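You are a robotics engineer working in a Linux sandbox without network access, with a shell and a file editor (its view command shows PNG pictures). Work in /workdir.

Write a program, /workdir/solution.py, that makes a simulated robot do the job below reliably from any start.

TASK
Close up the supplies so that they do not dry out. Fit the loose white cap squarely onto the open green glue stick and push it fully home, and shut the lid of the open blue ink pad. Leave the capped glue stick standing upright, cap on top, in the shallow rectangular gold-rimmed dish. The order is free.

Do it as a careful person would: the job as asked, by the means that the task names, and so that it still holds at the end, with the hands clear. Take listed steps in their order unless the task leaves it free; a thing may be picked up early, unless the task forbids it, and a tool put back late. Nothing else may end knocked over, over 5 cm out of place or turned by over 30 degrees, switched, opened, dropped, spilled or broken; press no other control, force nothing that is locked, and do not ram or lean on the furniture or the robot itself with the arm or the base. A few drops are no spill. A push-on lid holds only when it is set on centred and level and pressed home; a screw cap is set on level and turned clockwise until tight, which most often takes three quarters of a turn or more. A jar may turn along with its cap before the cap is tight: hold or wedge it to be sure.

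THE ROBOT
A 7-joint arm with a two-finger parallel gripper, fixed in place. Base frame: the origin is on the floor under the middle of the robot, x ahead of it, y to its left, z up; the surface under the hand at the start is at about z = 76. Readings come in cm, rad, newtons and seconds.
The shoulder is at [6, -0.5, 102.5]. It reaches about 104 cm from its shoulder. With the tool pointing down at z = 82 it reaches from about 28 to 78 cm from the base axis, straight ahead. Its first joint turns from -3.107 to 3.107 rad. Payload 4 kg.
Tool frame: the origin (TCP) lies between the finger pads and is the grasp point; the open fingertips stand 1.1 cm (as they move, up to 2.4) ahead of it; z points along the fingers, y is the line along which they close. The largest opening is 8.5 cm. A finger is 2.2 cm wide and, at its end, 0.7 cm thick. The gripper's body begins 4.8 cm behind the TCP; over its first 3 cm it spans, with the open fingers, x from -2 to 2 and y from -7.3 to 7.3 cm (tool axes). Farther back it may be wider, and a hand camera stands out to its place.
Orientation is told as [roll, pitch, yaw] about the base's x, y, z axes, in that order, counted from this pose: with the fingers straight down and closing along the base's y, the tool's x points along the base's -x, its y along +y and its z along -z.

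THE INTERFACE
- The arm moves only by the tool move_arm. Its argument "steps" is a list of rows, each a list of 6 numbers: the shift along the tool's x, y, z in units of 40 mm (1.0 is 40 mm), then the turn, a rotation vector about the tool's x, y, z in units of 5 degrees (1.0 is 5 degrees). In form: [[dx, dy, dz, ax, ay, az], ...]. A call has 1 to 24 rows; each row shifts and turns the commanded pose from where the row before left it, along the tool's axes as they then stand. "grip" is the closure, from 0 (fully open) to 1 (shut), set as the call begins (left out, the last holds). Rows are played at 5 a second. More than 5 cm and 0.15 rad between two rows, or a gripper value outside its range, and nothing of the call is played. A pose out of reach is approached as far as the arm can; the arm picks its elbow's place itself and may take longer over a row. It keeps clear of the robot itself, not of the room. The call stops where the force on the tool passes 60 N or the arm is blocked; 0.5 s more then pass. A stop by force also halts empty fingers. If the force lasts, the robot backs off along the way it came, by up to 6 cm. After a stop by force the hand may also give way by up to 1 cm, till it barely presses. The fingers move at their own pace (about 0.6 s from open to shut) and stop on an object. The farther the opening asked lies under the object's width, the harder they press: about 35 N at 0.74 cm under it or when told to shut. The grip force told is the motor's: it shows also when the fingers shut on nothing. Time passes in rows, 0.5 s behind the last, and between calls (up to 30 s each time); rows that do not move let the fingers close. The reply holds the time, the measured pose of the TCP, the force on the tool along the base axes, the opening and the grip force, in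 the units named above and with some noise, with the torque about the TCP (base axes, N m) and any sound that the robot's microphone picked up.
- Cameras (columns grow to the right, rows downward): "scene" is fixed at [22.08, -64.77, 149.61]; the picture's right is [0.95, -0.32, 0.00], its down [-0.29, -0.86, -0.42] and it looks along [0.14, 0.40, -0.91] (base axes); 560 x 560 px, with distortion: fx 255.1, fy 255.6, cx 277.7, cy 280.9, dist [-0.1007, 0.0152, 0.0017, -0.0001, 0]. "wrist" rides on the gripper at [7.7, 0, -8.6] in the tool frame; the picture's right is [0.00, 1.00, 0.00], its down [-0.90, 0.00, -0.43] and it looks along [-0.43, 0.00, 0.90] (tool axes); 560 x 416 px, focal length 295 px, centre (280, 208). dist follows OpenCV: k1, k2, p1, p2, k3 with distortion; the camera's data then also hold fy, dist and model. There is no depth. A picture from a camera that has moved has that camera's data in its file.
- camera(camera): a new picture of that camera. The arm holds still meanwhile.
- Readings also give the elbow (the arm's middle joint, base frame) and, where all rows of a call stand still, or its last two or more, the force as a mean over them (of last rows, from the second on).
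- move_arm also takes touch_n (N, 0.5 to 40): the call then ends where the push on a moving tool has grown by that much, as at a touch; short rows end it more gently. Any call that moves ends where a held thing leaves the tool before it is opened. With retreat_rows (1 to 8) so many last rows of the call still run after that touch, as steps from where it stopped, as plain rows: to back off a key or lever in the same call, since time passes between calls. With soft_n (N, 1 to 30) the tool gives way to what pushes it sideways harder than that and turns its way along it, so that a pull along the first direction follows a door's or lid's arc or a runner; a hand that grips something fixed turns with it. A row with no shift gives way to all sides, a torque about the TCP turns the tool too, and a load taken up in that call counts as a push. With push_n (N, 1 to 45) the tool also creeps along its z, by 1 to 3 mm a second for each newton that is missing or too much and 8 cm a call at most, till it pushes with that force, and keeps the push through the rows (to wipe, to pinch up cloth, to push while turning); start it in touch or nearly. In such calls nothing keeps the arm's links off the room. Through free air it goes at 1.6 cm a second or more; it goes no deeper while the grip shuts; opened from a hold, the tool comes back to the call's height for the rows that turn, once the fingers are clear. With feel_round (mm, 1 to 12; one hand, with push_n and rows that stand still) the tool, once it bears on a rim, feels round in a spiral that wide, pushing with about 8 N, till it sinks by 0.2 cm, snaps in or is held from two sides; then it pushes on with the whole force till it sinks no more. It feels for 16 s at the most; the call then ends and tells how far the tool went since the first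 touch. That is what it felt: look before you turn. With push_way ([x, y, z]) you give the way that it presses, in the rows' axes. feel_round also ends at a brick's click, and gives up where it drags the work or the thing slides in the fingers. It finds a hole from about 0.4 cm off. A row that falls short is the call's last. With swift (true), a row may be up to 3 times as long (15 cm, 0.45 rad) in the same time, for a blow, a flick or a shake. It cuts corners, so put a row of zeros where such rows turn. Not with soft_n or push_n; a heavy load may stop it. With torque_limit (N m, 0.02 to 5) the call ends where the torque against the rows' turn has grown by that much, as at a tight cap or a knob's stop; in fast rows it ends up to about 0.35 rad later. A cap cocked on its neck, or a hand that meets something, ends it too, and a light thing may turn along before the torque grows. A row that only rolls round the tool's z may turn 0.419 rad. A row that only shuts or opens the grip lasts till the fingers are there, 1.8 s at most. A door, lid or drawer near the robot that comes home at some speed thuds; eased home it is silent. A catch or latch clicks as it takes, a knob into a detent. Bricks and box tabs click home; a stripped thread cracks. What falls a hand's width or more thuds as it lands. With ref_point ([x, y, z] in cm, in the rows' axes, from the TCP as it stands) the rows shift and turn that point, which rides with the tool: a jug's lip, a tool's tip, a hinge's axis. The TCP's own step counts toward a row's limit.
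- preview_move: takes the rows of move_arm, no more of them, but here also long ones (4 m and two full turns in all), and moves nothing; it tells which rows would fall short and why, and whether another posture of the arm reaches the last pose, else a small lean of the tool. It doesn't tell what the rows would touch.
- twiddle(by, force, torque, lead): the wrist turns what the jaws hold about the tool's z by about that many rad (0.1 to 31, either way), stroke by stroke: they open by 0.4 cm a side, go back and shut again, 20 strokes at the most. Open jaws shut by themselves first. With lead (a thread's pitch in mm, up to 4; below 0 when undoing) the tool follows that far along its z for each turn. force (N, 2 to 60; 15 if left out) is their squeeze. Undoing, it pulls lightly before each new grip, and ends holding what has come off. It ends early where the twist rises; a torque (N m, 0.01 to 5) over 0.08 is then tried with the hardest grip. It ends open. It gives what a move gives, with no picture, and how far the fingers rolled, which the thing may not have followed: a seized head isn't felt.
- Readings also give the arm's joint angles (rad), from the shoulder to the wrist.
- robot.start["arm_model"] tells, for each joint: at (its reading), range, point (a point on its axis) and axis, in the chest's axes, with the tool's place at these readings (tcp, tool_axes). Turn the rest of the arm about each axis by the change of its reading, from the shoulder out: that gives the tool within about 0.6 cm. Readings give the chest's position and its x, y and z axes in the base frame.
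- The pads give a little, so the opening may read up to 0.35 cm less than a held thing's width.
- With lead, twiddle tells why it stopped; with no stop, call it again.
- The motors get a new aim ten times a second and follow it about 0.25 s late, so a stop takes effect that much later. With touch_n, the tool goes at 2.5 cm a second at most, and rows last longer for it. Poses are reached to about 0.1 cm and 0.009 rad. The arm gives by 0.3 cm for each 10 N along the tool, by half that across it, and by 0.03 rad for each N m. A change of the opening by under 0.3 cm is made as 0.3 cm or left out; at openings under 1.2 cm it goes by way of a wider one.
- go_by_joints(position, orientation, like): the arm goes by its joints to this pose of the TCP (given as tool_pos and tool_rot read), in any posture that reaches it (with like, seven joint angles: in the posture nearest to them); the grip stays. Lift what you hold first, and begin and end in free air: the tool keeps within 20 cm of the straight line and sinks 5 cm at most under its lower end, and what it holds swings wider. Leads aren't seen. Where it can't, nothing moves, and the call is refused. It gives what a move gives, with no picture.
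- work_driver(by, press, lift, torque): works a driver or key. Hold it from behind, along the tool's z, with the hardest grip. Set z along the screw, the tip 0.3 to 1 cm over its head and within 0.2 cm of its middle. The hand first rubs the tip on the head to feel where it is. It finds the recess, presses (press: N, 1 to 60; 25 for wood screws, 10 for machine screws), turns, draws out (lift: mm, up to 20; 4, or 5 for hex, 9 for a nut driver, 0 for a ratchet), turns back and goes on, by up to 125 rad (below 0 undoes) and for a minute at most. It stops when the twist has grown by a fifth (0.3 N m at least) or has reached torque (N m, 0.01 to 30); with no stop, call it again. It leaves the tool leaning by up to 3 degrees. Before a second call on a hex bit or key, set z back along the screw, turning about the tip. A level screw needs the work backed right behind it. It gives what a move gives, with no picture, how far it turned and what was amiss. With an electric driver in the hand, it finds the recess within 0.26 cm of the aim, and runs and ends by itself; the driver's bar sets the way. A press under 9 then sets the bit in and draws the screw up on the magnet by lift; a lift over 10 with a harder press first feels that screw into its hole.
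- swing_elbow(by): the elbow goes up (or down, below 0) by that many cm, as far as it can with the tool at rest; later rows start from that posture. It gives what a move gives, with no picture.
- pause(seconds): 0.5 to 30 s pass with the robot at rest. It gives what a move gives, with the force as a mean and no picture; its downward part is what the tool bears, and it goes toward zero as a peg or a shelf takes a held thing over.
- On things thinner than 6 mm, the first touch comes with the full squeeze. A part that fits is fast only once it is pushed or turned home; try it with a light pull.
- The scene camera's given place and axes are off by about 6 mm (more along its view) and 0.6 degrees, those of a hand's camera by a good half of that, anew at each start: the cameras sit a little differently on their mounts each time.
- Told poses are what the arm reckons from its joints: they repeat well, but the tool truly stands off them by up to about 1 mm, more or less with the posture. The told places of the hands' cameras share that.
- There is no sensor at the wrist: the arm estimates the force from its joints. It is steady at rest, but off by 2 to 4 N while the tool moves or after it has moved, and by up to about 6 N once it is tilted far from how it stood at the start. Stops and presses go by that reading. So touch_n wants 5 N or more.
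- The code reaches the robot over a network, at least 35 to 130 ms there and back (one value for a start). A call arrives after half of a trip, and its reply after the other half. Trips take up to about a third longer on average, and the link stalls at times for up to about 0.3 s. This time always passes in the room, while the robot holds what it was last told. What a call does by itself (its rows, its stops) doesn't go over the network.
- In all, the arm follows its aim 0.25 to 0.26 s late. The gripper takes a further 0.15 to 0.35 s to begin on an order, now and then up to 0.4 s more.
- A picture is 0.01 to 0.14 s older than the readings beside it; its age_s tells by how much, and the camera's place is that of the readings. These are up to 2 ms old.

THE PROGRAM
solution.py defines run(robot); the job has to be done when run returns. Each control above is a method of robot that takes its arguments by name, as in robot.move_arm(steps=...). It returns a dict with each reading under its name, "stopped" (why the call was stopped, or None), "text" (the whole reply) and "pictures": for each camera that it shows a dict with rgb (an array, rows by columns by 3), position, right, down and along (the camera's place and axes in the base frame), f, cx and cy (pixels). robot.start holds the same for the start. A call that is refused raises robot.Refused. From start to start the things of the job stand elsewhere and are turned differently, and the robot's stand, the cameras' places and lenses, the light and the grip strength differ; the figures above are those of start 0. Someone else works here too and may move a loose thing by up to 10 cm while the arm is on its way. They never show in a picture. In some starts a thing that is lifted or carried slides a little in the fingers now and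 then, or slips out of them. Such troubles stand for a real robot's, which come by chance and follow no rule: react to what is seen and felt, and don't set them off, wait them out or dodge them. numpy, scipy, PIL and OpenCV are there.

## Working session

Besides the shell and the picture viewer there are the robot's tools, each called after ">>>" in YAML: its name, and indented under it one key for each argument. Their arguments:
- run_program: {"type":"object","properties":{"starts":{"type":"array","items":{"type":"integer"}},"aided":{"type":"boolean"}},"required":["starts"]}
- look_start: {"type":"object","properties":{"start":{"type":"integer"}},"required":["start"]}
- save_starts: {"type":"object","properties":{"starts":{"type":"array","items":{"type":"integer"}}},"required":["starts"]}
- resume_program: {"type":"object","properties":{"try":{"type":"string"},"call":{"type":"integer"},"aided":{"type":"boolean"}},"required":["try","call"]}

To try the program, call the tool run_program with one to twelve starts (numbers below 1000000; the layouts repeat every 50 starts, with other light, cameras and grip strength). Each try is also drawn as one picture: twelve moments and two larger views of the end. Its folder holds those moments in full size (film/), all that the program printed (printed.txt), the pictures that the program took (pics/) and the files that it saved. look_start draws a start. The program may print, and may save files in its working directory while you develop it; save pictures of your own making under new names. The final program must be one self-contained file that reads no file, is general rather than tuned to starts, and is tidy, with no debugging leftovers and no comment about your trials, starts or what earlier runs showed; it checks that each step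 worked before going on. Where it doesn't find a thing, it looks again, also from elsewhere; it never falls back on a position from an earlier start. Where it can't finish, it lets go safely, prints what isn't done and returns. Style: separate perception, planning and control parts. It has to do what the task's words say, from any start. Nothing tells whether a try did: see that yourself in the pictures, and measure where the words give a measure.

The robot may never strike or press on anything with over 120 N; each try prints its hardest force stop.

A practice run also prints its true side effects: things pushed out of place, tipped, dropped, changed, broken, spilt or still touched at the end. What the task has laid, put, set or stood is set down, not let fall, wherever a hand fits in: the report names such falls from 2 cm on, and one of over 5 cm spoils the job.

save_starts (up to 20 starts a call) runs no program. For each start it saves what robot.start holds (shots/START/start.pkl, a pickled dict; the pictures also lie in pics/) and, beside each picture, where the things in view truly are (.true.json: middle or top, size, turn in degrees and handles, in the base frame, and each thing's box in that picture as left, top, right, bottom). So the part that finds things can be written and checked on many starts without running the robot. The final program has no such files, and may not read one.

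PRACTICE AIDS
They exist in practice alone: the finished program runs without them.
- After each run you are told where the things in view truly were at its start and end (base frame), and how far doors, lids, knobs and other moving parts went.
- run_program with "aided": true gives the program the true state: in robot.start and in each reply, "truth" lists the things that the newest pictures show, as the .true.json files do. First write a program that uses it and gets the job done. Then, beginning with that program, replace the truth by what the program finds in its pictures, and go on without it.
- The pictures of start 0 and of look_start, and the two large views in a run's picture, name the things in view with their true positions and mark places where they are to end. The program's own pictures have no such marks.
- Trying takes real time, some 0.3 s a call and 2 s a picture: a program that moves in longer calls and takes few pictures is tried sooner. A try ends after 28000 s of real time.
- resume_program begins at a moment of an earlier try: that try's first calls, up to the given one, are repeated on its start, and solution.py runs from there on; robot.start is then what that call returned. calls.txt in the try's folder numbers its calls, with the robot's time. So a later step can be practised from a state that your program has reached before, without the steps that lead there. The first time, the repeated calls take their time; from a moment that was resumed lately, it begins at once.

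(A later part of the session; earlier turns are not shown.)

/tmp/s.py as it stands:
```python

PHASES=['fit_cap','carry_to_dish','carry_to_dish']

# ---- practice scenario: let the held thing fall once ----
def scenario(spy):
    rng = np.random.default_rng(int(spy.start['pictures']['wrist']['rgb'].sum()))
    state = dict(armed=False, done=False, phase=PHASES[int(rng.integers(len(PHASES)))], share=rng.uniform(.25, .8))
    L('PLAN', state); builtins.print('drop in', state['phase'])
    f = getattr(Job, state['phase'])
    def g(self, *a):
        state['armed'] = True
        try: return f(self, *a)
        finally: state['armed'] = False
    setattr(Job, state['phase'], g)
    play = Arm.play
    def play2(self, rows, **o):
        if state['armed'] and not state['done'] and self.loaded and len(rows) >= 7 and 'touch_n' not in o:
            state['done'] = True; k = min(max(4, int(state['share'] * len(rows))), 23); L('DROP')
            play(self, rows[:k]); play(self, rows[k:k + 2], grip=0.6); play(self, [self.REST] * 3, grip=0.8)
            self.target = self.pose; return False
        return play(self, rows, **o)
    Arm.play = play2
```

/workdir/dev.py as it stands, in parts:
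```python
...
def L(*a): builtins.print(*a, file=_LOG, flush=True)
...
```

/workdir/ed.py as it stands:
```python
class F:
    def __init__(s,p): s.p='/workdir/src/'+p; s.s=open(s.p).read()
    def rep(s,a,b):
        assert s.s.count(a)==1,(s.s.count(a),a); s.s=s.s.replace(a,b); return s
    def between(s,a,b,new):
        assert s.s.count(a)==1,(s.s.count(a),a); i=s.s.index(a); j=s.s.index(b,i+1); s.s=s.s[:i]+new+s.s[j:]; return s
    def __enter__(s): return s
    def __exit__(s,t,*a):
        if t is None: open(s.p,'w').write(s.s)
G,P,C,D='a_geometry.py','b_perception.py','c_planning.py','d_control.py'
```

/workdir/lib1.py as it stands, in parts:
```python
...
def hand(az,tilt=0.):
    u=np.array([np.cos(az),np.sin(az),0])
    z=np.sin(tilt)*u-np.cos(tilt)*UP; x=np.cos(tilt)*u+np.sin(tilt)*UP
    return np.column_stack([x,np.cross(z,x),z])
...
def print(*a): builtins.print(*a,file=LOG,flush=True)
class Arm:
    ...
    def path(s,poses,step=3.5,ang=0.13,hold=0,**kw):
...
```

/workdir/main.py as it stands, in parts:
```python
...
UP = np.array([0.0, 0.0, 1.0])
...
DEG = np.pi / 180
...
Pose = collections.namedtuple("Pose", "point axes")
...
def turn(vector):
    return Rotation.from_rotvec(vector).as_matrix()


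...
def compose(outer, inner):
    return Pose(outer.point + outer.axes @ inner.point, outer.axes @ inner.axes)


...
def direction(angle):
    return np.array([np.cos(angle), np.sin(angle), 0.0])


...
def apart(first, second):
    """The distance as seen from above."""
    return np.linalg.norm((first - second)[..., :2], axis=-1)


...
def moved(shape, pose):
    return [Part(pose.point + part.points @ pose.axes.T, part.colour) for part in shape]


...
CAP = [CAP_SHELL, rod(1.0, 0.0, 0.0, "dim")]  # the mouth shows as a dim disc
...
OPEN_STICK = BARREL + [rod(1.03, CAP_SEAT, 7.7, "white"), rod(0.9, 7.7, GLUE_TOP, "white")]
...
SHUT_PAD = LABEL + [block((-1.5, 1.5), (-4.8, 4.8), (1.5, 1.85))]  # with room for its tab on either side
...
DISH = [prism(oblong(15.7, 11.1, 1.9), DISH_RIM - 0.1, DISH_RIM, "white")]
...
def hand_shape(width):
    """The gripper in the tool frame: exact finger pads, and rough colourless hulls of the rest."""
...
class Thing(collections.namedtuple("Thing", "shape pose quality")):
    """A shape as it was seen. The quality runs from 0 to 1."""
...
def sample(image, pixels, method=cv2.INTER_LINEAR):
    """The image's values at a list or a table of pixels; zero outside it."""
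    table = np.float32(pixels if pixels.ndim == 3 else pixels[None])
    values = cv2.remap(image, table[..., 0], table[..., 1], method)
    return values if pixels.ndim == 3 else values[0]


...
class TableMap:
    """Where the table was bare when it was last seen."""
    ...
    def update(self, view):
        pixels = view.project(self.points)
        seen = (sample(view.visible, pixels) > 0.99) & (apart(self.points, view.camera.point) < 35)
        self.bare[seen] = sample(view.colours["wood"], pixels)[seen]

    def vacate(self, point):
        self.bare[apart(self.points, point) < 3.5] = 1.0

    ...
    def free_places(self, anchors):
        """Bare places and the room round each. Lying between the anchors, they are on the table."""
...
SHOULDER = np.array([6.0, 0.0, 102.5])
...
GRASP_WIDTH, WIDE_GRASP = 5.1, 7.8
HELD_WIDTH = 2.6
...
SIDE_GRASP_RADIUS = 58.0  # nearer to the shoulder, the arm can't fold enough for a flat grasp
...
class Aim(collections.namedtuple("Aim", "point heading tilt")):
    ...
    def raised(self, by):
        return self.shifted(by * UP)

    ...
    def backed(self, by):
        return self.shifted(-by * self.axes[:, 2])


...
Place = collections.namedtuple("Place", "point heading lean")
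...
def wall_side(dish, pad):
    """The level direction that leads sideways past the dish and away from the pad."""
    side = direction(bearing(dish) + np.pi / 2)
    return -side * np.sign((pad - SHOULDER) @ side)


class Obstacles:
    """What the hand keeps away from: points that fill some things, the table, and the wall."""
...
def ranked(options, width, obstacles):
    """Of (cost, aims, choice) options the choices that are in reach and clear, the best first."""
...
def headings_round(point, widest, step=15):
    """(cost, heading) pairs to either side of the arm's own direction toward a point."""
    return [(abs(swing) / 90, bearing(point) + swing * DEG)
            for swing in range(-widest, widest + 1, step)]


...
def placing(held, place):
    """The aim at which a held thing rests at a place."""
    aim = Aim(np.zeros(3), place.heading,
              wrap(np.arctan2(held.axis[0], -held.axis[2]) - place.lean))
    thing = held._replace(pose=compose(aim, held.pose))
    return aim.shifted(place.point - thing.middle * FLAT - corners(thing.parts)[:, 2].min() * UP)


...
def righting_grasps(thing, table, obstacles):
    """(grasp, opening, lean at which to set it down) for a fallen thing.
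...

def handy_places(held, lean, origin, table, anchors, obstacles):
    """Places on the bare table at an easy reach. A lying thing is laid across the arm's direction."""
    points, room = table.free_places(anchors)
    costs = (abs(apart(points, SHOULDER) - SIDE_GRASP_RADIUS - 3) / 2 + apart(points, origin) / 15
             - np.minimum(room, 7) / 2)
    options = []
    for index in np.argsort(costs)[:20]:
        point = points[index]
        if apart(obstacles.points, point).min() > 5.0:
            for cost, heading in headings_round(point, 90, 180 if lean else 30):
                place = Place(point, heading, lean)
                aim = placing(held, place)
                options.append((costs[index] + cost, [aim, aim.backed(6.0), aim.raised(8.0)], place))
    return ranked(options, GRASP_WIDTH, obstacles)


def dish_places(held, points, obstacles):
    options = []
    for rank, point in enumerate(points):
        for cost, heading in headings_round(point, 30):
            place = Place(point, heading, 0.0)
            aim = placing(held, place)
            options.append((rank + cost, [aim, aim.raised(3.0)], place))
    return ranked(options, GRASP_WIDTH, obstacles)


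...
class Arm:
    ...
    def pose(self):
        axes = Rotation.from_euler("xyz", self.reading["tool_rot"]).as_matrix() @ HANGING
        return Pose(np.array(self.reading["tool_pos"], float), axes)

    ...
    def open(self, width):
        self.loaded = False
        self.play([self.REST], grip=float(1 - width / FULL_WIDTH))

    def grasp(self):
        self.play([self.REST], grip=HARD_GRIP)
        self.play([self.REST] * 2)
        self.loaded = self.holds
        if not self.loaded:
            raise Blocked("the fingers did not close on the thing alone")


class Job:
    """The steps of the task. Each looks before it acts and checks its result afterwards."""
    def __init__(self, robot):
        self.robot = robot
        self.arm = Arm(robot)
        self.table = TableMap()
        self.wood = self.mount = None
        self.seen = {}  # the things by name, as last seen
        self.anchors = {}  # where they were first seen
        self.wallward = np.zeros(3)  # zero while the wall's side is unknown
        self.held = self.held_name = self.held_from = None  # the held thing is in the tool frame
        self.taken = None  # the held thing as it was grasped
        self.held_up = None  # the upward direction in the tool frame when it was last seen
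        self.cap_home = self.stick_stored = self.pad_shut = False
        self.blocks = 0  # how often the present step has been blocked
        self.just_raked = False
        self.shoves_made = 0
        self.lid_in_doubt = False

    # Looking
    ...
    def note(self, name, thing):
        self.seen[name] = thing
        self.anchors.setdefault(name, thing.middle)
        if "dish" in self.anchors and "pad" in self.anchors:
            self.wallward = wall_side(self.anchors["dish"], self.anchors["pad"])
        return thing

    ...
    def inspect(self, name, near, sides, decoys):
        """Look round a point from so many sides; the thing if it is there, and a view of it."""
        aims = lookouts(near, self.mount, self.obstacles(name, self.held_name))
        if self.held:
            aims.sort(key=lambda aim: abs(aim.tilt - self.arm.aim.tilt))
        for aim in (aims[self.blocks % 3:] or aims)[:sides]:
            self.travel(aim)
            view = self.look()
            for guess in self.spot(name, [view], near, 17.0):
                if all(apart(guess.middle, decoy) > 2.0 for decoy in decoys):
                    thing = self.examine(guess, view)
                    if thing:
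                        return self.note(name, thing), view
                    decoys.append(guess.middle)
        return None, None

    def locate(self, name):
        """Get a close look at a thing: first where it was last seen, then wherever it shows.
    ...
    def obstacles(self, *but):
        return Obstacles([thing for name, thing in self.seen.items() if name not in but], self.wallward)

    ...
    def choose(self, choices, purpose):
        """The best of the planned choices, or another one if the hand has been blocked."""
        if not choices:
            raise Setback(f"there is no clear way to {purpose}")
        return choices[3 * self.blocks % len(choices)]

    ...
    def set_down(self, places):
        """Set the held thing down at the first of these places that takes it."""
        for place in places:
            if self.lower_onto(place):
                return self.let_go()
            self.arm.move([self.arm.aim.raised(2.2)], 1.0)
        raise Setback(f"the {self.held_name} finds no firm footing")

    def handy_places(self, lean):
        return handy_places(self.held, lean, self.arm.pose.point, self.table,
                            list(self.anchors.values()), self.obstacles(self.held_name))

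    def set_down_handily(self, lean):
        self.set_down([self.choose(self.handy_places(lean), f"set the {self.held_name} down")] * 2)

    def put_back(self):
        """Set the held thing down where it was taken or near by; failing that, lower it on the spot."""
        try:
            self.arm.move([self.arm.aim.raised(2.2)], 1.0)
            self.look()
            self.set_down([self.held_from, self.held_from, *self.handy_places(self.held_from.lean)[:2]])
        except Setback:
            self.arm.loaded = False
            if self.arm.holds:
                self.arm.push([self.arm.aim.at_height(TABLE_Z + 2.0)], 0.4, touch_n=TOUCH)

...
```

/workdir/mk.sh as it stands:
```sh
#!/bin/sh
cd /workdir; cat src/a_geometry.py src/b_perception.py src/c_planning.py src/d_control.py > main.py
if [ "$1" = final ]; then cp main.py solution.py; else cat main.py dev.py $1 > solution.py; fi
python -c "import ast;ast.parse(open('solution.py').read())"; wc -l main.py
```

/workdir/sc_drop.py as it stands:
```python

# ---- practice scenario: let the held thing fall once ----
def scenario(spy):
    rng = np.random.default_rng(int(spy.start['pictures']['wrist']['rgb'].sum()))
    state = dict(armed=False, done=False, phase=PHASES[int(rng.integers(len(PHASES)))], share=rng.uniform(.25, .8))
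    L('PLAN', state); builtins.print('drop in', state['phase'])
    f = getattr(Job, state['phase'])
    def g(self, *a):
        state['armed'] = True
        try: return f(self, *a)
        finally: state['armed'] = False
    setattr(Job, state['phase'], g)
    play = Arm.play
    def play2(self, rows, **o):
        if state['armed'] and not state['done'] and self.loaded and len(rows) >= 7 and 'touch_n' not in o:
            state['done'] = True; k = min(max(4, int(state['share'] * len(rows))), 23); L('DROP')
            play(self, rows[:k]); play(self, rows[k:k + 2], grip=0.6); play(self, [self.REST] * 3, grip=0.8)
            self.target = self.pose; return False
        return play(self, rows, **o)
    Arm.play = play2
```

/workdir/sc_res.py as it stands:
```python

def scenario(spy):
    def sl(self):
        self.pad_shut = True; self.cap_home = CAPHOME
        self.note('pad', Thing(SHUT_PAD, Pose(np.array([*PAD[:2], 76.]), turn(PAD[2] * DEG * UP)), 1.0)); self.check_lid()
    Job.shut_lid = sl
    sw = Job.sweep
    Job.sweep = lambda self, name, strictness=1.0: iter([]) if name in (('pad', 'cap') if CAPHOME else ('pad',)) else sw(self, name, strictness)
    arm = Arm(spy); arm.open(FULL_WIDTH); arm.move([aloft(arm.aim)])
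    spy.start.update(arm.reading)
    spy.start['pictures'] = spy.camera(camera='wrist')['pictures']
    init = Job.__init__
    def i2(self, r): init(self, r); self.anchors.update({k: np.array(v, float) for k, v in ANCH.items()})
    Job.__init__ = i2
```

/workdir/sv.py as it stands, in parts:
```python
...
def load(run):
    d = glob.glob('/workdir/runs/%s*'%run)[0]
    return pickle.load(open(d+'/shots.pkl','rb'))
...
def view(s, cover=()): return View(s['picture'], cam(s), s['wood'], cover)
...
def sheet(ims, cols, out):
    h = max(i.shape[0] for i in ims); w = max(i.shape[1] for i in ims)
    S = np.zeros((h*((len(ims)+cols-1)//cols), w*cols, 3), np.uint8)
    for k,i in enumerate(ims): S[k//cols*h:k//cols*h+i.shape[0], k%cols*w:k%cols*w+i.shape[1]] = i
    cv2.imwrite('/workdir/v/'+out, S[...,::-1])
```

```bash
cd /workdir; export OMP_NUM_THREADS=1; cat > /tmp/e.py <<'E'
import sys; sys.path.insert(0,'/workdir')
from ed import *
with F(C) as f:
    f.between('def handy_places(','def dish_places(','''def rightable(held, place, table, obstacles):
    """Whether a thing that is laid at a place would be stood up from there in one turn of the hand."""
    laid = held._replace(pose=compose(placing(held, place), held.pose))
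    return any(lean == 0 for _, _, lean in righting_grasps(laid, table, obstacles)[:1])


def handy_places(held, lean, origin, table, anchors, tried, obstacles):
    """Places on the bare table at an easy reach, best away from those that were tried before.
    A lying thing is laid across the arm's direction."""
    points, room = table.free_places(anchors)
    costs = (abs(apart(points, SHOULDER) - SIDE_GRASP_RADIUS - 3) / 2 + apart(points, origin) / 15
             - np.minimum(room, 7) / 2 + sum(3.0 * (apart(points, point) < 4.0) for point in tried))
    options = []
    for index in np.argsort(costs)[:40]:
        point = points[index]
        if apart(obstacles.points, point).min() > 5.0:
            for cost, heading in headings_round(point, 90, 180 if lean else 30):
                place = Place(point, heading, lean)
                aim = placing(held, place)
                options.append((costs[index] + cost, [aim, aim.backed(6.0), aim.raised(8.0)], place))
    places = ranked(options, GRASP_WIDTH, obstacles)
    useful = (place for place in places if not lean or rightable(held, place, table, obstacles))
    return list(itertools.islice(useful, 7)) or places


''')
with F(D) as f:
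    f.rep('''        self.loaded = self.holds
        if not''','''        self.loaded = self.holds and self.width < HELD_WIDTH + 0.15
        if not''')
    f.rep('''        self.shoves_made = 0
''','''        self.shoves_made = 0
        self.resting_places = []  # where things were set down on the way
''')
    f.between('    def handy_places(self, lean):','    def put_back','''    def handy_places(self, lean):
        return handy_places(self.held, lean, self.arm.pose.point, self.table, list(self.anchors.values()),
                            self.resting_places, self.obstacles(self.held_name))

    def set_down_handily(self, lean):
        place = self.choose(self.handy_places(lean), f"set the {self.held_name} down")
        self.set_down([place] * 2)
        self.resting_places.append(place.point)

''')
E
python /tmp/e.py; ./mk.sh; cat > /tmp/t.py <<'E'
import sys,time; sys.path.insert(0,'/workdir')
from sv import *
S=load('042_start421')[:19]
table=TableMap()
for s in S[:18]: table.update(view(s,moved(hand_shape(s['width']),Pose(*s['tool']))))
T=lambda sh,x,y,yaw=0:Thing(sh,Pose(np.array([x,y,76.]),turn(yaw*DEG*UP)),1)
stick,pad,dish=T(OPEN_STICK,59,-44.7),T(SHUT_PAD,68.7,-44.6,135),T(DISH,35.2,-93,135)
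anch=[stick.middle,pad.middle,dish.middle,np.array([55.9,-37.5,77])]
ob=Obstacles([stick,pad,dish],wall_side(dish.middle,pad.middle))
held=Thing(CAP,Pose(*S[18]['held'][1]),1); table.vacate(np.array([54,-43.8,77]))
for lean in (np.pi/2,-np.pi/2):
  for tried in ([],[np.array([56,-38,76.])]):
    t=time.time(); P=handy_places(held,lean,np.array([54,-43.8,79]),table,anch,tried,ob)
    print(round(time.time()-t,1),len(P),[(p.point[:2].tolist(),round(p.heading/DEG),rightable(held,p,table,ob)) for p in P[:4]])
E
python /tmp/t.py
```

```text
1771 main.py
0.5 1 [([56.0, -38.0], -127, False)]
0.4 1 [([56.0, -38.0], -127, False)]
0.0 0 []
0.0 0 []
```

```bash
cd /workdir; export OMP_NUM_THREADS=1; cat > /tmp/m.py <<'E'
import sys,json; sys.path.insert(0,'/workdir')
from sv import *
rows=[]
for k in range(50):
    st=pickle.load(open('shots/%d/start.pkl'%k,'rb'))
    T={}
    for c in ('scene','wrist'):
        J=json.load(open('shots/%d/pics/000_%s.true.json'%(k,c))); J=J if isinstance(J,list) else J.get('things',J)
        for t in J: T.setdefault(t['name'],t)
    rows.append((k,st,T))
ims=[]
groups={}
for k,st,T in rows:
    d=T.get('gold-rimmed dish'); key=None if not d else (round(d['centre'][0]/3),round(d['centre'][1]/3))
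    groups.setdefault(key,[]).append((k,st,T))
print({g:[x[0] for x in v] for g,v in groups.items()})
for g,v in sorted(groups.items(),key=lambda p:-len(p[1]))[:4]:
    k,st,T=v[0]; p=st['pictures']['scene']
    xs,ys=np.meshgrid(np.arange(-20,120,.35),np.arange(60,-120,-.35)); P=np.dstack([xs,ys,np.full(xs.shape,76.)])
    A=np.column_stack([p['right'],p['down'],p['along']]); L=(P-p['position'])@A
    px,_=cv2.projectPoints(L.reshape(-1,3),np.zeros(3),np.zeros(3),np.array([[p['f'],0,p['cx']],[0,p.get('fy',p['f']),p['cy']],[0,0,1.]]),np.array(p.get('dist',[0]*5),float))
    im=sample(p['rgb'],px.reshape(*xs.shape,2)).copy()
    Q=lambda c:(int((c[0]+20)/.35),int((60-c[1])/.35))
    for k,st,T in v:
        cv2.circle(im,Q(st['tool_pos']),3,(255,0,0),-1)
        if 'glue stick' in T: cv2.circle(im,Q(T['glue stick']['centre']),2,(0,255,0),-1)
    cv2.circle(im,Q([6,0]),5,(0,0,255),-1); ims.append(im)
sheet(ims,4,'a.png')
E
python /tmp/m.py
```

```text
{(12, -29): [0, 3, 6, 16, 20, 23, 24, 29, 35, 36, 37, 38, 40, 41, 42, 47, 49], (29, -12): [1, 2, 4, 5, 7, 8, 9, 10, 12, 13, 14, 17, 18, 19, 22, 26, 27, 28, 30, 31, 32, 33, 34, 39, 43, 44, 45, 46, 48], (10, -31): [11], (11, -30): [15], (12, -31): [21], (28, -14): [25]}
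```

View /workdir/v/a.png

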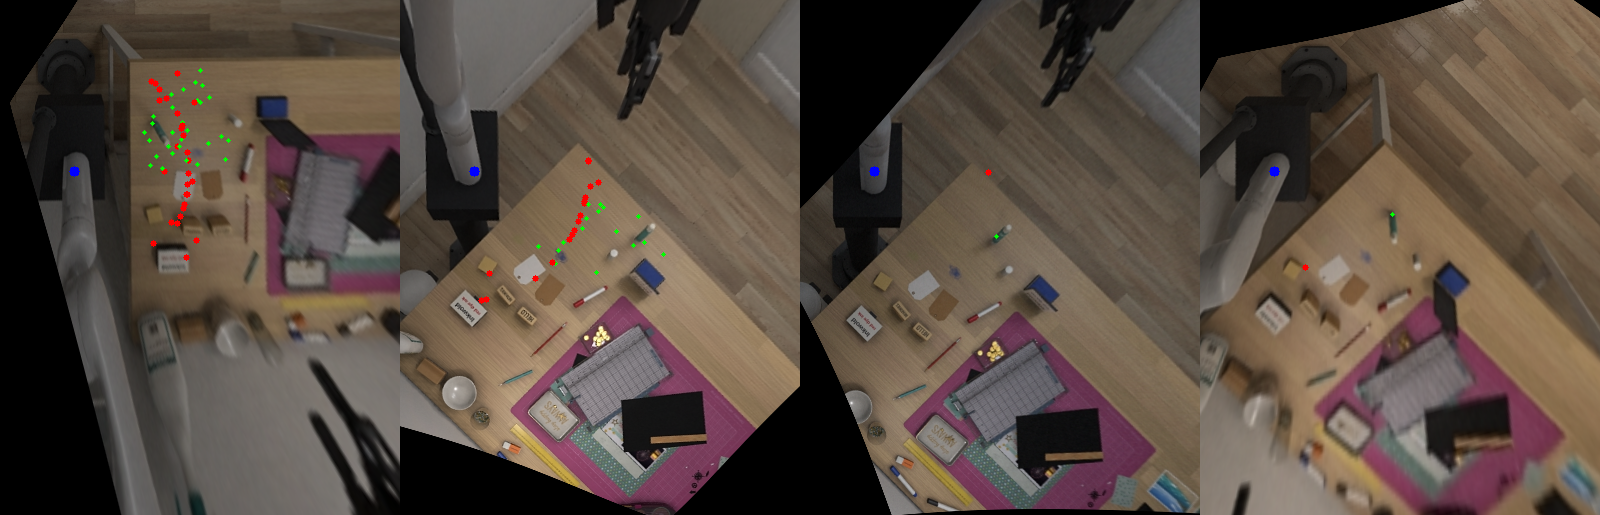

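```bash
cd /workdir; export OMP_NUM_THREADS=1; cat > /tmp/e.py <<'E'
import sys; sys.path.insert(0,'/workdir')
from ed import *
with F(D) as f:
    f.rep('''        self.anchors = {}  # where they were first seen
''','''        self.anchors = {}  # points that are known to be on the table, as where things were first seen
''')
    f.rep('''            if thing:
                self.note(name, thing)

''','''            if thing:
                self.note(name, thing)
        hand = np.array(self.robot.start["tool_pos"])  # it starts above the table, but may be near the edge
        self.anchors["hand"] = 0.75 * hand + 0.25 * np.mean([hand, *self.anchors.values()], axis=0)

''')
E
python /tmp/e.py; ./mk.sh; grep -h "^    #1 " runs/042_start421/log.txt | head -1; python - <<'E'
import pickle; print(pickle.load(open('/workdir/shots/21/start.pkl','rb'))['tool_pos'])
E
sed -i 's/^ob=/hand=np.array(pickle.load(open("shots\/21\/start.pkl","rb"))["tool_pos"]); anch.append(.75*hand+.25*np.mean([hand,*anch],axis=0))\nob=/' /tmp/t.py; python /tmp/t.py
```

```text
1773 main.py
    #1 go_b n=0  [42.36, 21.05, 105.97] F [-0.4, 1.4, -0.9] w 8.53 0.0 q [0.41, -0.06, -0.1, 2.01, -0.02, 0.67, 0.02] t 7.9   
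[42.78, -11.57, 105.82]
4.5 7 [([48.0, -44.0], 44, True), ([56.0, -34.0], -124, True), ([54.0, -36.0], -127, True), ([50.0, -40.0], 48, True)]
4.1 7 [([48.0, -44.0], 44, True), ([56.0, -34.0], -124, True), ([50.0, -40.0], 48, True), ([48.0, -42.0], 45, True)]
0.1 0 []
0.1 0 []
```

```bash
cd /workdir; (echo; echo "PHASES=['fit_cap','carry_to_dish','carry_to_dish']"; cat sc_drop.py; cat <<'E'
    rep = Job.repeat
    Job.repeat = lambda self, step, done, tries: rep(self, step, done, min(tries, 18))
E
) > /tmp/s.py; ./mk.sh /tmp/s.py
```

```text
1773 main.py
```

>>> run_program:
  starts: [411,421,415,425]
  aided: true

```text
start 411: the program ran to its end; ended at 522 s after 229 calls; force stops 0; side effects: none; picture: runs/043_start411/film.png
truly, at the start (base frame, cm): glue stick middle [48.6, -22.9, 80.1], turned -179.0 degrees; blue ink pad lid middle [61.0, -45.1, 80.5], turned to 110.1 degrees (shut 0.0, open 150.0); gold-rimmed dish middle [29.8, -92.4, 77.1], turned 140.0 degrees; glue stick cap middle [52.3, -33.9, 77.3], turned 135.0 degrees
truly, at the end (base frame, cm): glue stick middle [28.4, -93.4, 80.8], turned -166.0 degrees; blue ink pad lid middle [65.2, -40.9, 77.6], turned to -0.0 degrees (shut 0.0, open 150.0); gold-rimmed dish middle [29.8, -92.4, 77.1], turned 140.0 degrees; red marker middle [45.2, -47.9, 76.8], turned 121.0 degrees; blue ink pad middle [65.1, -41.0, 76.7], turned 135.0 degrees; red marker cap middle [40.7, -50.6, 76.8], turned 121.0 degrees; brown chipboard tag middle [30.4, -46.0, 76.1], turned 142.0 degrees; white chipboard tag middle [23.3, -38.9, 76.1], turned 126.0 degrees; gold button middle [48.3, -59.3, 76.8], turned 169.0 degrees; gold button middle [48.5, -60.5, 77.1], turned -72.0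 degrees; gold button middle [49.2, -61.2, 77.4], turned -38.0 degrees; gold button middle [49.6, -61.0, 76.8], turned 152.0 degrees; gold button middle [47.5, -61.2, 76.8], turned -157.0 degrees; gold button middle [49.6, -62.2, 77.1], turned -89.0 degrees; gold button middle [50.7, -62.7, 76.8], turned 135.0 degrees; clear charm box middle [46.4, -62.7, 77.6], turned 123.0 degrees
truly, parts that move: blue ink pad lid turns from 0 (shut) to 150 (open) degrees: 110.1 at the start, -0 to 110.1 on the way, -0 at the end; red ink pad lid turns from 0 (shut) to 150 (open) degrees: -0 at the start, -0 to -0 on the way, -0 at the end; trimmer rail turns from 0 (shut) to 100 (open) degrees: -0 at the start, -0 to -0 on the way, -0 at the end; width stop slides from 0 (shut) to 90 (open) mm: 0 at the start, 0 to 0 on the way, 0 at the end
drop in carry_to_dish
Setback: what was held has slipped out.
Done.
t=522 calls=229 pics=45 cpu=131

start 421: the program ran to its end; ended at 596 s after 268 calls; force stops 0; side effects: none; picture: runs/043_start421/film.png
truly, at the start (base frame, cm): glue stick middle [59.0, -44.7, 80.1], turned -39.0 degrees; blue ink pad lid middle [64.6, -48.6, 80.5], turned to 110.1 degrees (shut 0.0, open 150.0); gold-rimmed dish middle [35.2, -93.0, 77.1], turned 135.0 degrees
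truly, at the end (base frame, cm): glue stick middle [34.0, -93.8, 80.8], turned -59.0 degrees; blue ink pad lid middle [68.8, -44.5, 77.6], turned to -0.0 degrees (shut 0.0, open 150.0); gold-rimmed dish middle [35.2, -93.0, 77.1], turned 135.0 degrees; red marker middle [48.8, -51.4, 76.8], turned 121.0 degrees; blue ink pad middle [68.7, -44.6, 76.7], turned 135.0 degrees; red marker cap middle [44.2, -54.1, 76.8], turned 121.0 degrees; brown chipboard tag middle [33.9, -49.5, 76.1], turned 142.0 degrees; gold button middle [51.8, -62.9, 76.8], turned 169.0 degrees; white chipboard tag middle [26.9, -42.4, 76.1], turned 126.0 degrees; gold button middle [52.0, -64.0, 77.1], turned -72.0 degrees; gold button middle [52.7, -64.8, 77.4], turned -38.0 degrees; gold button middle [53.1, -64.5, 76.8], turned 152.0 degrees; gold button middle [51.1, -64.7, 76.8], turned -157.0 degrees; gold button middle [53.2, -65.7, 77.1], turned -89.0 degrees; gold button middle [54.2, -66.2, 76.8], turned 135.0 degrees; clear charm box middle [50.0, -66.2, 77.6], turned 123.0 degrees
truly, parts that move: blue ink pad lid turns from 0 (shut) to 150 (open) degrees: 110.1 at the start, -0 to 110.1 on the way, -0 at the end; trimmer rail turns from 0 (shut) to 100 (open) degrees: -0 at the start, -0 to -0 on the way, -0 at the end; width stop slides from 0 (shut) to 90 (open) mm: 0 at the start, 0 to 0 on the way, 0 at the end; swing-out ruler turns from 0 (shut) to 90 (open) degrees: 0 at the start, 0 to 0 on the way, 0 at the end
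drop in fit_cap
Setback: what was held has slipped out.
Setback: the fingers met something on their way to the cap.
Done.
t=595 calls=267 pics=52 cpu=131

start 415: the program ran to its end; ended at 682 s after 297 calls; force stops 0; side effects: none; picture: runs/043_start415/film.png
truly, at the start (base frame, cm): glue stick middle [47.4, -15.1, 80.1], turned 101.0 degrees; blue ink pad lid middle [64.6, -41.5, 80.5], turned to 110.1 degrees (shut 0.0, open 150.0); gold-rimmed dish middle [32.8, -88.5, 77.1], turned -40.0 degrees; memories stamp middle [19.1, -44.5, 77.5], turned 130.0 degrees; white chipboard tag middle [26.9, -35.4, 76.1], turned 126.0 degrees; hello stamp middle [26.2, -51.6, 77.5], turned 139.0 degrees; brown chipboard tag middle [33.9, -42.4, 76.1], turned 142.0 degrees; crepe glue eraser middle [12.7, -33.9, 76.5], turned 147.0 degrees; red ink pad lid middle [6.5, -48.7, 77.6], turned to -0.0 degrees (shut 0.0, open 150.0); red marker cap middle [44.2, -47.0, 76.8], turned 121.0 degrees; red ink pad middle [6.4, -48.8, 76.7], turned 135.0 degrees; pencil middle [33.9, -59.4, 76.4], turned -137.0 degrees; red marker middle [48.8, -44.4, 76.8], turned 121.0 degrees; glue stick cap middle [55.9, -30.4, 77.3], turned 135.0 degrees; clear charm box middle [50.0, -59.1, 77.6], turned 123.0 degrees
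truly, at the end (base frame, cm): blue ink pad lid middle [68.9, -37.5, 77.6], turned to -0.0 degrees (shut 0.0, open 150.0); red marker middle [49.0, -44.8, 76.8], turned 117.0 degrees; blue ink pad middle [68.8, -37.5, 76.7], turned 135.0 degrees; red marker cap middle [44.3, -47.2, 76.8], turned 117.0 degrees; brown chipboard tag middle [33.9, -42.4, 76.1], turned 142.0 degrees; gold button middle [51.8, -55.8, 76.8], turned 169.0 degrees; white chipboard tag middle [26.9, -35.4, 76.1], turned 126.0 degrees; gold button middle [52.0, -57.0, 77.1], turned -72.0 degrees; gold button middle [52.7, -57.7, 77.4], turned -38.0 degrees; gold button middle [53.1, -57.4, 76.8], turned 152.0 degrees; gold button middle [51.1, -57.6, 76.8], turned -157.0 degrees; gold button middle [53.2, -58.7, 77.1], turned -89.0 degrees; gold button middle [54.2, -59.2, 76.8], turned 135.0 degrees; clear charm box middle [50.0, -59.1, 77.6], turned 123.0 degrees; gold button middle [52.2, -59.3, 76.8], turned -174.0 degrees; gold button middle [50.0, -59.4, 76.8], turned -123.0 degrees
truly, parts that move: blue ink pad lid turns from 0 (shut) to 150 (open) degrees: 110.1 at the start, -0 to 110.1 on the way, -0 at the end; red ink pad lid turns from 0 (shut) to 150 (open) degrees: -0 at the start, -0 to -0 on the way, -0 at the end; trimmer rail turns from 0 (shut) to 100 (open) degrees: -0 at the start, -0 to -0 on the way, -0 at the end; width stop slides from 0 (shut) to 90 (open) mm: 0 at the start, 0 to 0 on the way, 0 at the end; swing-out ruler turns from 0 (shut) to 90 (open) degrees: 0 at the start, 0 to 0 on the way, 0 at the end
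drop in carry_to_dish
Setback: what was held has slipped out.
Setback: what was held has slipped out.
Setback: what was held has slipped out.
Done.
t=682 calls=296 pics=56 cpu=165

start 425: the program ran to its end; ended at 332 s after 148 calls; force stops 0; side effects: none; picture: runs/043_start425/film.png
truly, at the start (base frame, cm): glue stick middle [55.1, 17.4, 80.1], turned -120.0 degrees; blue ink pad lid middle [75.0, 16.3, 80.5], turned to 110.1 degrees (shut 0.0, open 150.0); gold-rimmed dish middle [85.1, -40.5, 77.1], turned 178.0 degrees; memories stamp middle [45.0, -18.0, 77.5], turned 175.0 degrees; white chipboard tag middle [44.0, -6.0, 76.1], turned 171.0 degrees; hello stamp middle [55.0, -18.0, 77.5], turned -176.0 degrees; crepe glue eraser middle [33.0, -15.0, 76.5], turned -168.0 degrees; brown chipboard tag middle [54.0, -6.0, 76.1], turned -173.0 degrees; red ink pad lid middle [39.0, -29.9, 77.6], turned to -0.0 degrees (shut 0.0, open 150.0); red ink pad middle [39.0, -30.0, 76.7], turned -180.0 degrees; red marker cap middle [64.5, -2.0, 76.8], turned 166.0 degrees; pencil middle [66.0, -18.0, 76.4], turned -92.0 degrees; red marker middle [65.9, 3.1, 76.8], turned 166.0 degrees; gold button middle [74.8, -8.6, 76.8], turned -61.0 degrees
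truly, at the end (base frame, cm): glue stick middle [85.0, -42.3, 80.8], turned -140.0 degrees; blue ink pad lid middle [75.1, 22.2, 77.6], turned to -0.0 degrees (shut 0.0, open 150.0); gold-rimmed dish middle [85.1, -40.5, 77.1], turned 178.0 degrees; red marker middle [65.9, 3.1, 76.8], turned 166.0 degrees; blue ink pad middle [75.1, 22.1, 76.7], turned 180.0 degrees; red marker cap middle [64.5, -2.0, 76.8], turned 166.0 degrees; brown chipboard tag middle [54.0, -6.0, 76.1], turned -173.0 degrees; gold button middle [76.1, -2.8, 76.8], turned -146.0 degrees; white chipboard tag middle [44.0, -6.0, 76.1], turned 171.0 degrees; gold button middle [77.1, -3.5, 77.1], turned -27.0 degrees; gold button middle [78.1, -3.6, 77.4], turned 7.0 degrees; gold button middle [78.2, -3.1, 76.8], turned -163.0 degrees; gold button middle [76.9, -4.6, 76.8], turned -112.0 degrees; gold button middle [79.1, -3.9, 77.1], turned -44.0 degrees; clear charm box middle [77.2, -6.5, 77.6], turned 168.0 degrees; gold button middle [80.2, -3.5, 76.8], turned -180.0 degrees
truly, parts that move: blue ink pad lid turns from 0 (shut) to 150 (open) degrees: 110.1 at the start, -0 to 110.1 on the way, -0 at the end; red ink pad lid turns from 0 (shut) to 150 (open) degrees: -0 at the start, -0 to -0 on the way, -0 at the end; spray cleaner trigger turns from 0 (shut) to 20 (open) degrees: -0 at the start, -0 to -0 on the way, -0 at the end; daylight lamp switch rocker turns from -7 (shut) to 7 (open) degrees: 7 at the start, 7 to 7 on the way, 7 at the end; top left embellishment cabinet drawer slides from 0 (shut) to 125 (open) mm: 0 at the start, 0 to 0 on the way, 0 at the end; middle left embellishment cabinet drawer slides from 0 (shut) to 125 (open) mm: 0 at the start, 0 to 0 on the way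, 0 at the end; bottom left embellishment cabinet drawer slides from 0 (shut) to 125 (open) mm: 0 at the start, 0 to 0 on the way, 0 at the end; trimmer rail turns from 0 (shut) to 100 (open) degrees: -0 at the start, -0 to -0 on the way, -0 at the end
drop in carry_to_dish
Setback: what was held has slipped out.
Done.
t=332 calls=148 pics=30 cpu=111
```

```bash
cd /workdir; grep -A8 DROP runs/042_start411/log.txt | cut -c1-120; grep -n "grip.: 0.6[,}]" runs/042_start411/calls.txt | cut -c1-80 | head -3;  sed -n 88,104p runs/042_start411/calls.txt | cut -c1-110; (echo; echo "PAD=(65.1,-41.0,135); CAPHOME=True; ANCH=dict(stick=(48.6,-22.9,80),cap=(52.3,-33.9,77),pad=(65,-41,77))"; cat sc_res.py; cat <<'E'
    rep = Job.repeat
    Job.repeat = lambda self, step, done, tries: rep(self, step, done, min(tries, 14))
E
) > /tmp/s.py; ./mk.sh /tmp/s.py
```

```text
DROP
    #106 move n=10  [45.75, -47.48, 88.03] F [1.6, -0.9, -0.4] w 2.52 38.3 q [-0.8, 0.72, 0.11, 2.19, 0.08, -0.81, -0.11
    #107 move n=2 {'grip': 0.6} [42.92, -51.09, 88.16] F [1.6, -1.8, -1.3] w 3.39 0.1 q [-0.85, 0.73, 0.13, 2.15, 0.08, 
    #108 move n=3 {'grip': 0.8} [42.95, -51.09, 88.26] F [1.9, -2.1, -1.6] w 1.68 0.1 q [-0.85, 0.72, 0.13, 2.15, 0.08, 
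< locate raised Setback('what was held has slipped out')
< carry_to_dish raised Setback('what was held has slipped out')
> free_hand
    #109 move n=1 {'grip': 0.4} [42.94, -51.08, 88.26] F [1.7, -2.1, -1.8] w 5.07 0.0 q [-0.85, 0.72, 0.13, 2.15, 0.08, 
    #110 move n=5  [40.88, -48.38, 90.18] F [1.3, -2.6, 0.2] w 5.07 0.0 q [-0.85, 0.64, 0.14, 2.26, 0.08, -0.81, -0.12] 
88 202.4 s move_arm
89 203.8 s move_arm
90 205.8 s move_arm
91 205.9 s preview_move
92 209.1 s move_arm
93 209.2 s camera
94 211.6 s move_arm
95 213.9 s go_by_joints
96 214.8 s move_arm
97 216.2 s move_arm
98 222.2 s move_arm
99 222.2 s camera
100 225.0 s move_arm
101 225.1 s camera
102 227.9 s move_arm
103 229.7 s move_arm
104 230.7 s move_arm
1773 main.py
```

>>> resume_program:
  try: "042_start411"
  call: 110
  aided: true

```text
start 411: the program ran to its end; ended at 963 s after 326 calls; force stops 0; side effects: none; picture: runs/044_start411/film.png
truly, at the start (base frame, cm): glue stick middle [48.6, -22.9, 80.1], turned -179.0 degrees; blue ink pad lid middle [61.0, -45.1, 80.5], turned to 110.1 degrees (shut 0.0, open 150.0); gold-rimmed dish middle [29.8, -92.4, 77.1], turned 140.0 degrees; glue stick cap middle [52.3, -33.9, 77.3], turned 135.0 degrees
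truly, at the end (base frame, cm): glue stick middle [28.1, -93.5, 80.8], turned 164.0 degrees; blue ink pad lid middle [65.3, -41.0, 77.6], turned to -0.0 degrees (shut 0.0, open 150.0); gold-rimmed dish middle [29.8, -92.4, 77.1], turned 140.0 degrees; blue ink pad middle [65.2, -41.1, 76.7], turned 135.0 degrees; red marker middle [43.5, -52.4, 76.8], turned -72.0 degrees; brown chipboard tag middle [30.4, -46.0, 76.1], turned 142.0 degrees; red marker cap middle [38.4, -54.0, 76.9], turned -72.0 degrees; gold button middle [48.0, -57.7, 76.8], turned 175.0 degrees; white chipboard tag middle [23.3, -38.9, 76.1], turned 126.0 degrees; gold button middle [48.3, -59.4, 77.1], turned -66.0 degrees; gold button middle [49.2, -59.6, 76.8], turned 154.0 degrees; gold button middle [48.7, -60.0, 77.4], turned -31.0 degrees; gold button middle [47.1, -59.9, 76.8], turned -155.0 degrees; gold button middle [49.5, -61.0, 77.1], turned -85.0 degrees; gold button middle [50.7, -61.0, 76.8], turned 139.0 degrees; gold button middle [48.6, -61.5, 76.8], turned -168.0 degrees
truly, parts that move: blue ink pad lid turns from 0 (shut) to 150 (open) degrees: 110.1 at the start, -0 to 110.1 on the way, -0 at the end; red ink pad lid turns from 0 (shut) to 150 (open) degrees: -0 at the start, -0 to -0 on the way, -0 at the end; trimmer rail turns from 0 (shut) to 100 (open) degrees: -0 at the start, -0 to -0 on the way, -0 at the end; width stop slides from 0 (shut) to 90 (open) mm: 0 at the start, 0 to 0 on the way, 0 at the end
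Setback: the fingers did not close on the thing alone.
Setback: the fingers met something on their way to the stick.
Setback: the fingers did not close on the thing alone.
Setback: the fingers did not close on the thing alone.
Setback: the hand met something on its way.
Setback: the hand met something on its way.
Setback: the fingers did not close on the thing alone.
Setback: the fingers did not close on the thing alone.
Done.
t=963 calls=325 pics=56 cpu=134
```

```bash
cd /workdir; ./mk.sh final; awk 'length>110{print FILENAME": "FNR": "length}' solution.py; grep -n "open(\|pickle\|truth\|import " solution.py | grep -v "arm.open\|def open"; python - <<'E'
import ast,re
s=open('/workdir/solution.py').read(); t=ast.parse(s)
names=[n.name for n in ast.walk(t) if isinstance(n,(ast.FunctionDef,ast.ClassDef))]
for n in t.body:
    if isinstance(n,ast.Assign):
        names+=[x.id for tg in n.targets for x in ast.walk(tg) if isinstance(x,ast.Name)]
names+=[n.attr for n in ast.walk(t) if isinstance(n,ast.Attribute) and isinstance(n.ctx,ast.Store)]
print('unused:',[n for n in set(names) if len(re.findall(r'\b%s\b'%n,s))<2])
print('triple blank:',[s[:m.start()].count('\n') for m in re.finditer(r'\n\n\n\n',s)])
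E
grep -n -B3 "^# ----" solution.py | grep -v "^--" | head -50; cp solution.py cand_045.py
```

```text
1773 main.py
6:import collections
7:import itertools
9:import cv2
10:import numpy as np
11:from scipy.optimize import least_squares
12:from scipy.spatial.transform import Rotation
unused: ['run']
triple blank: []
11-from scipy.optimize import least_squares
12-from scipy.spatial.transform import Rotation
13-
14:# ------------------------------------------------------------------------------------------------
15-# Geometry
16:# ------------------------------------------------------------------------------------------------
99-    return pose.point + pose.axes @ (points.min(axis=0) + points.max(axis=0)) / 2
100-
101-
102:# ------------------------------------------------------------------------------------------------
103-# Shapes. A thing's origin is the middle of its underside as it stands, with z upward.
104:# ------------------------------------------------------------------------------------------------
148-    return fingers + [block((-2.2, 2.2), (-4.5, 4.5), (-8.0, -5.4))]
149-
150-
151:# ------------------------------------------------------------------------------------------------
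152-# Perception
153:# ------------------------------------------------------------------------------------------------
613-        return self.points[::4, ::4][free], room[::4, ::4][free]
614-
615-
616:# ------------------------------------------------------------------------------------------------
617-# Planning
618:# ------------------------------------------------------------------------------------------------
1065-    return ranked([(cost, [aim, aim.raised(4.0)], aim) for cost, aim in aims], 0.0, obstacles)
1066-
1067-
1068:# ------------------------------------------------------------------------------------------------
1069-# Control
1070:# ------------------------------------------------------------------------------------------------
```

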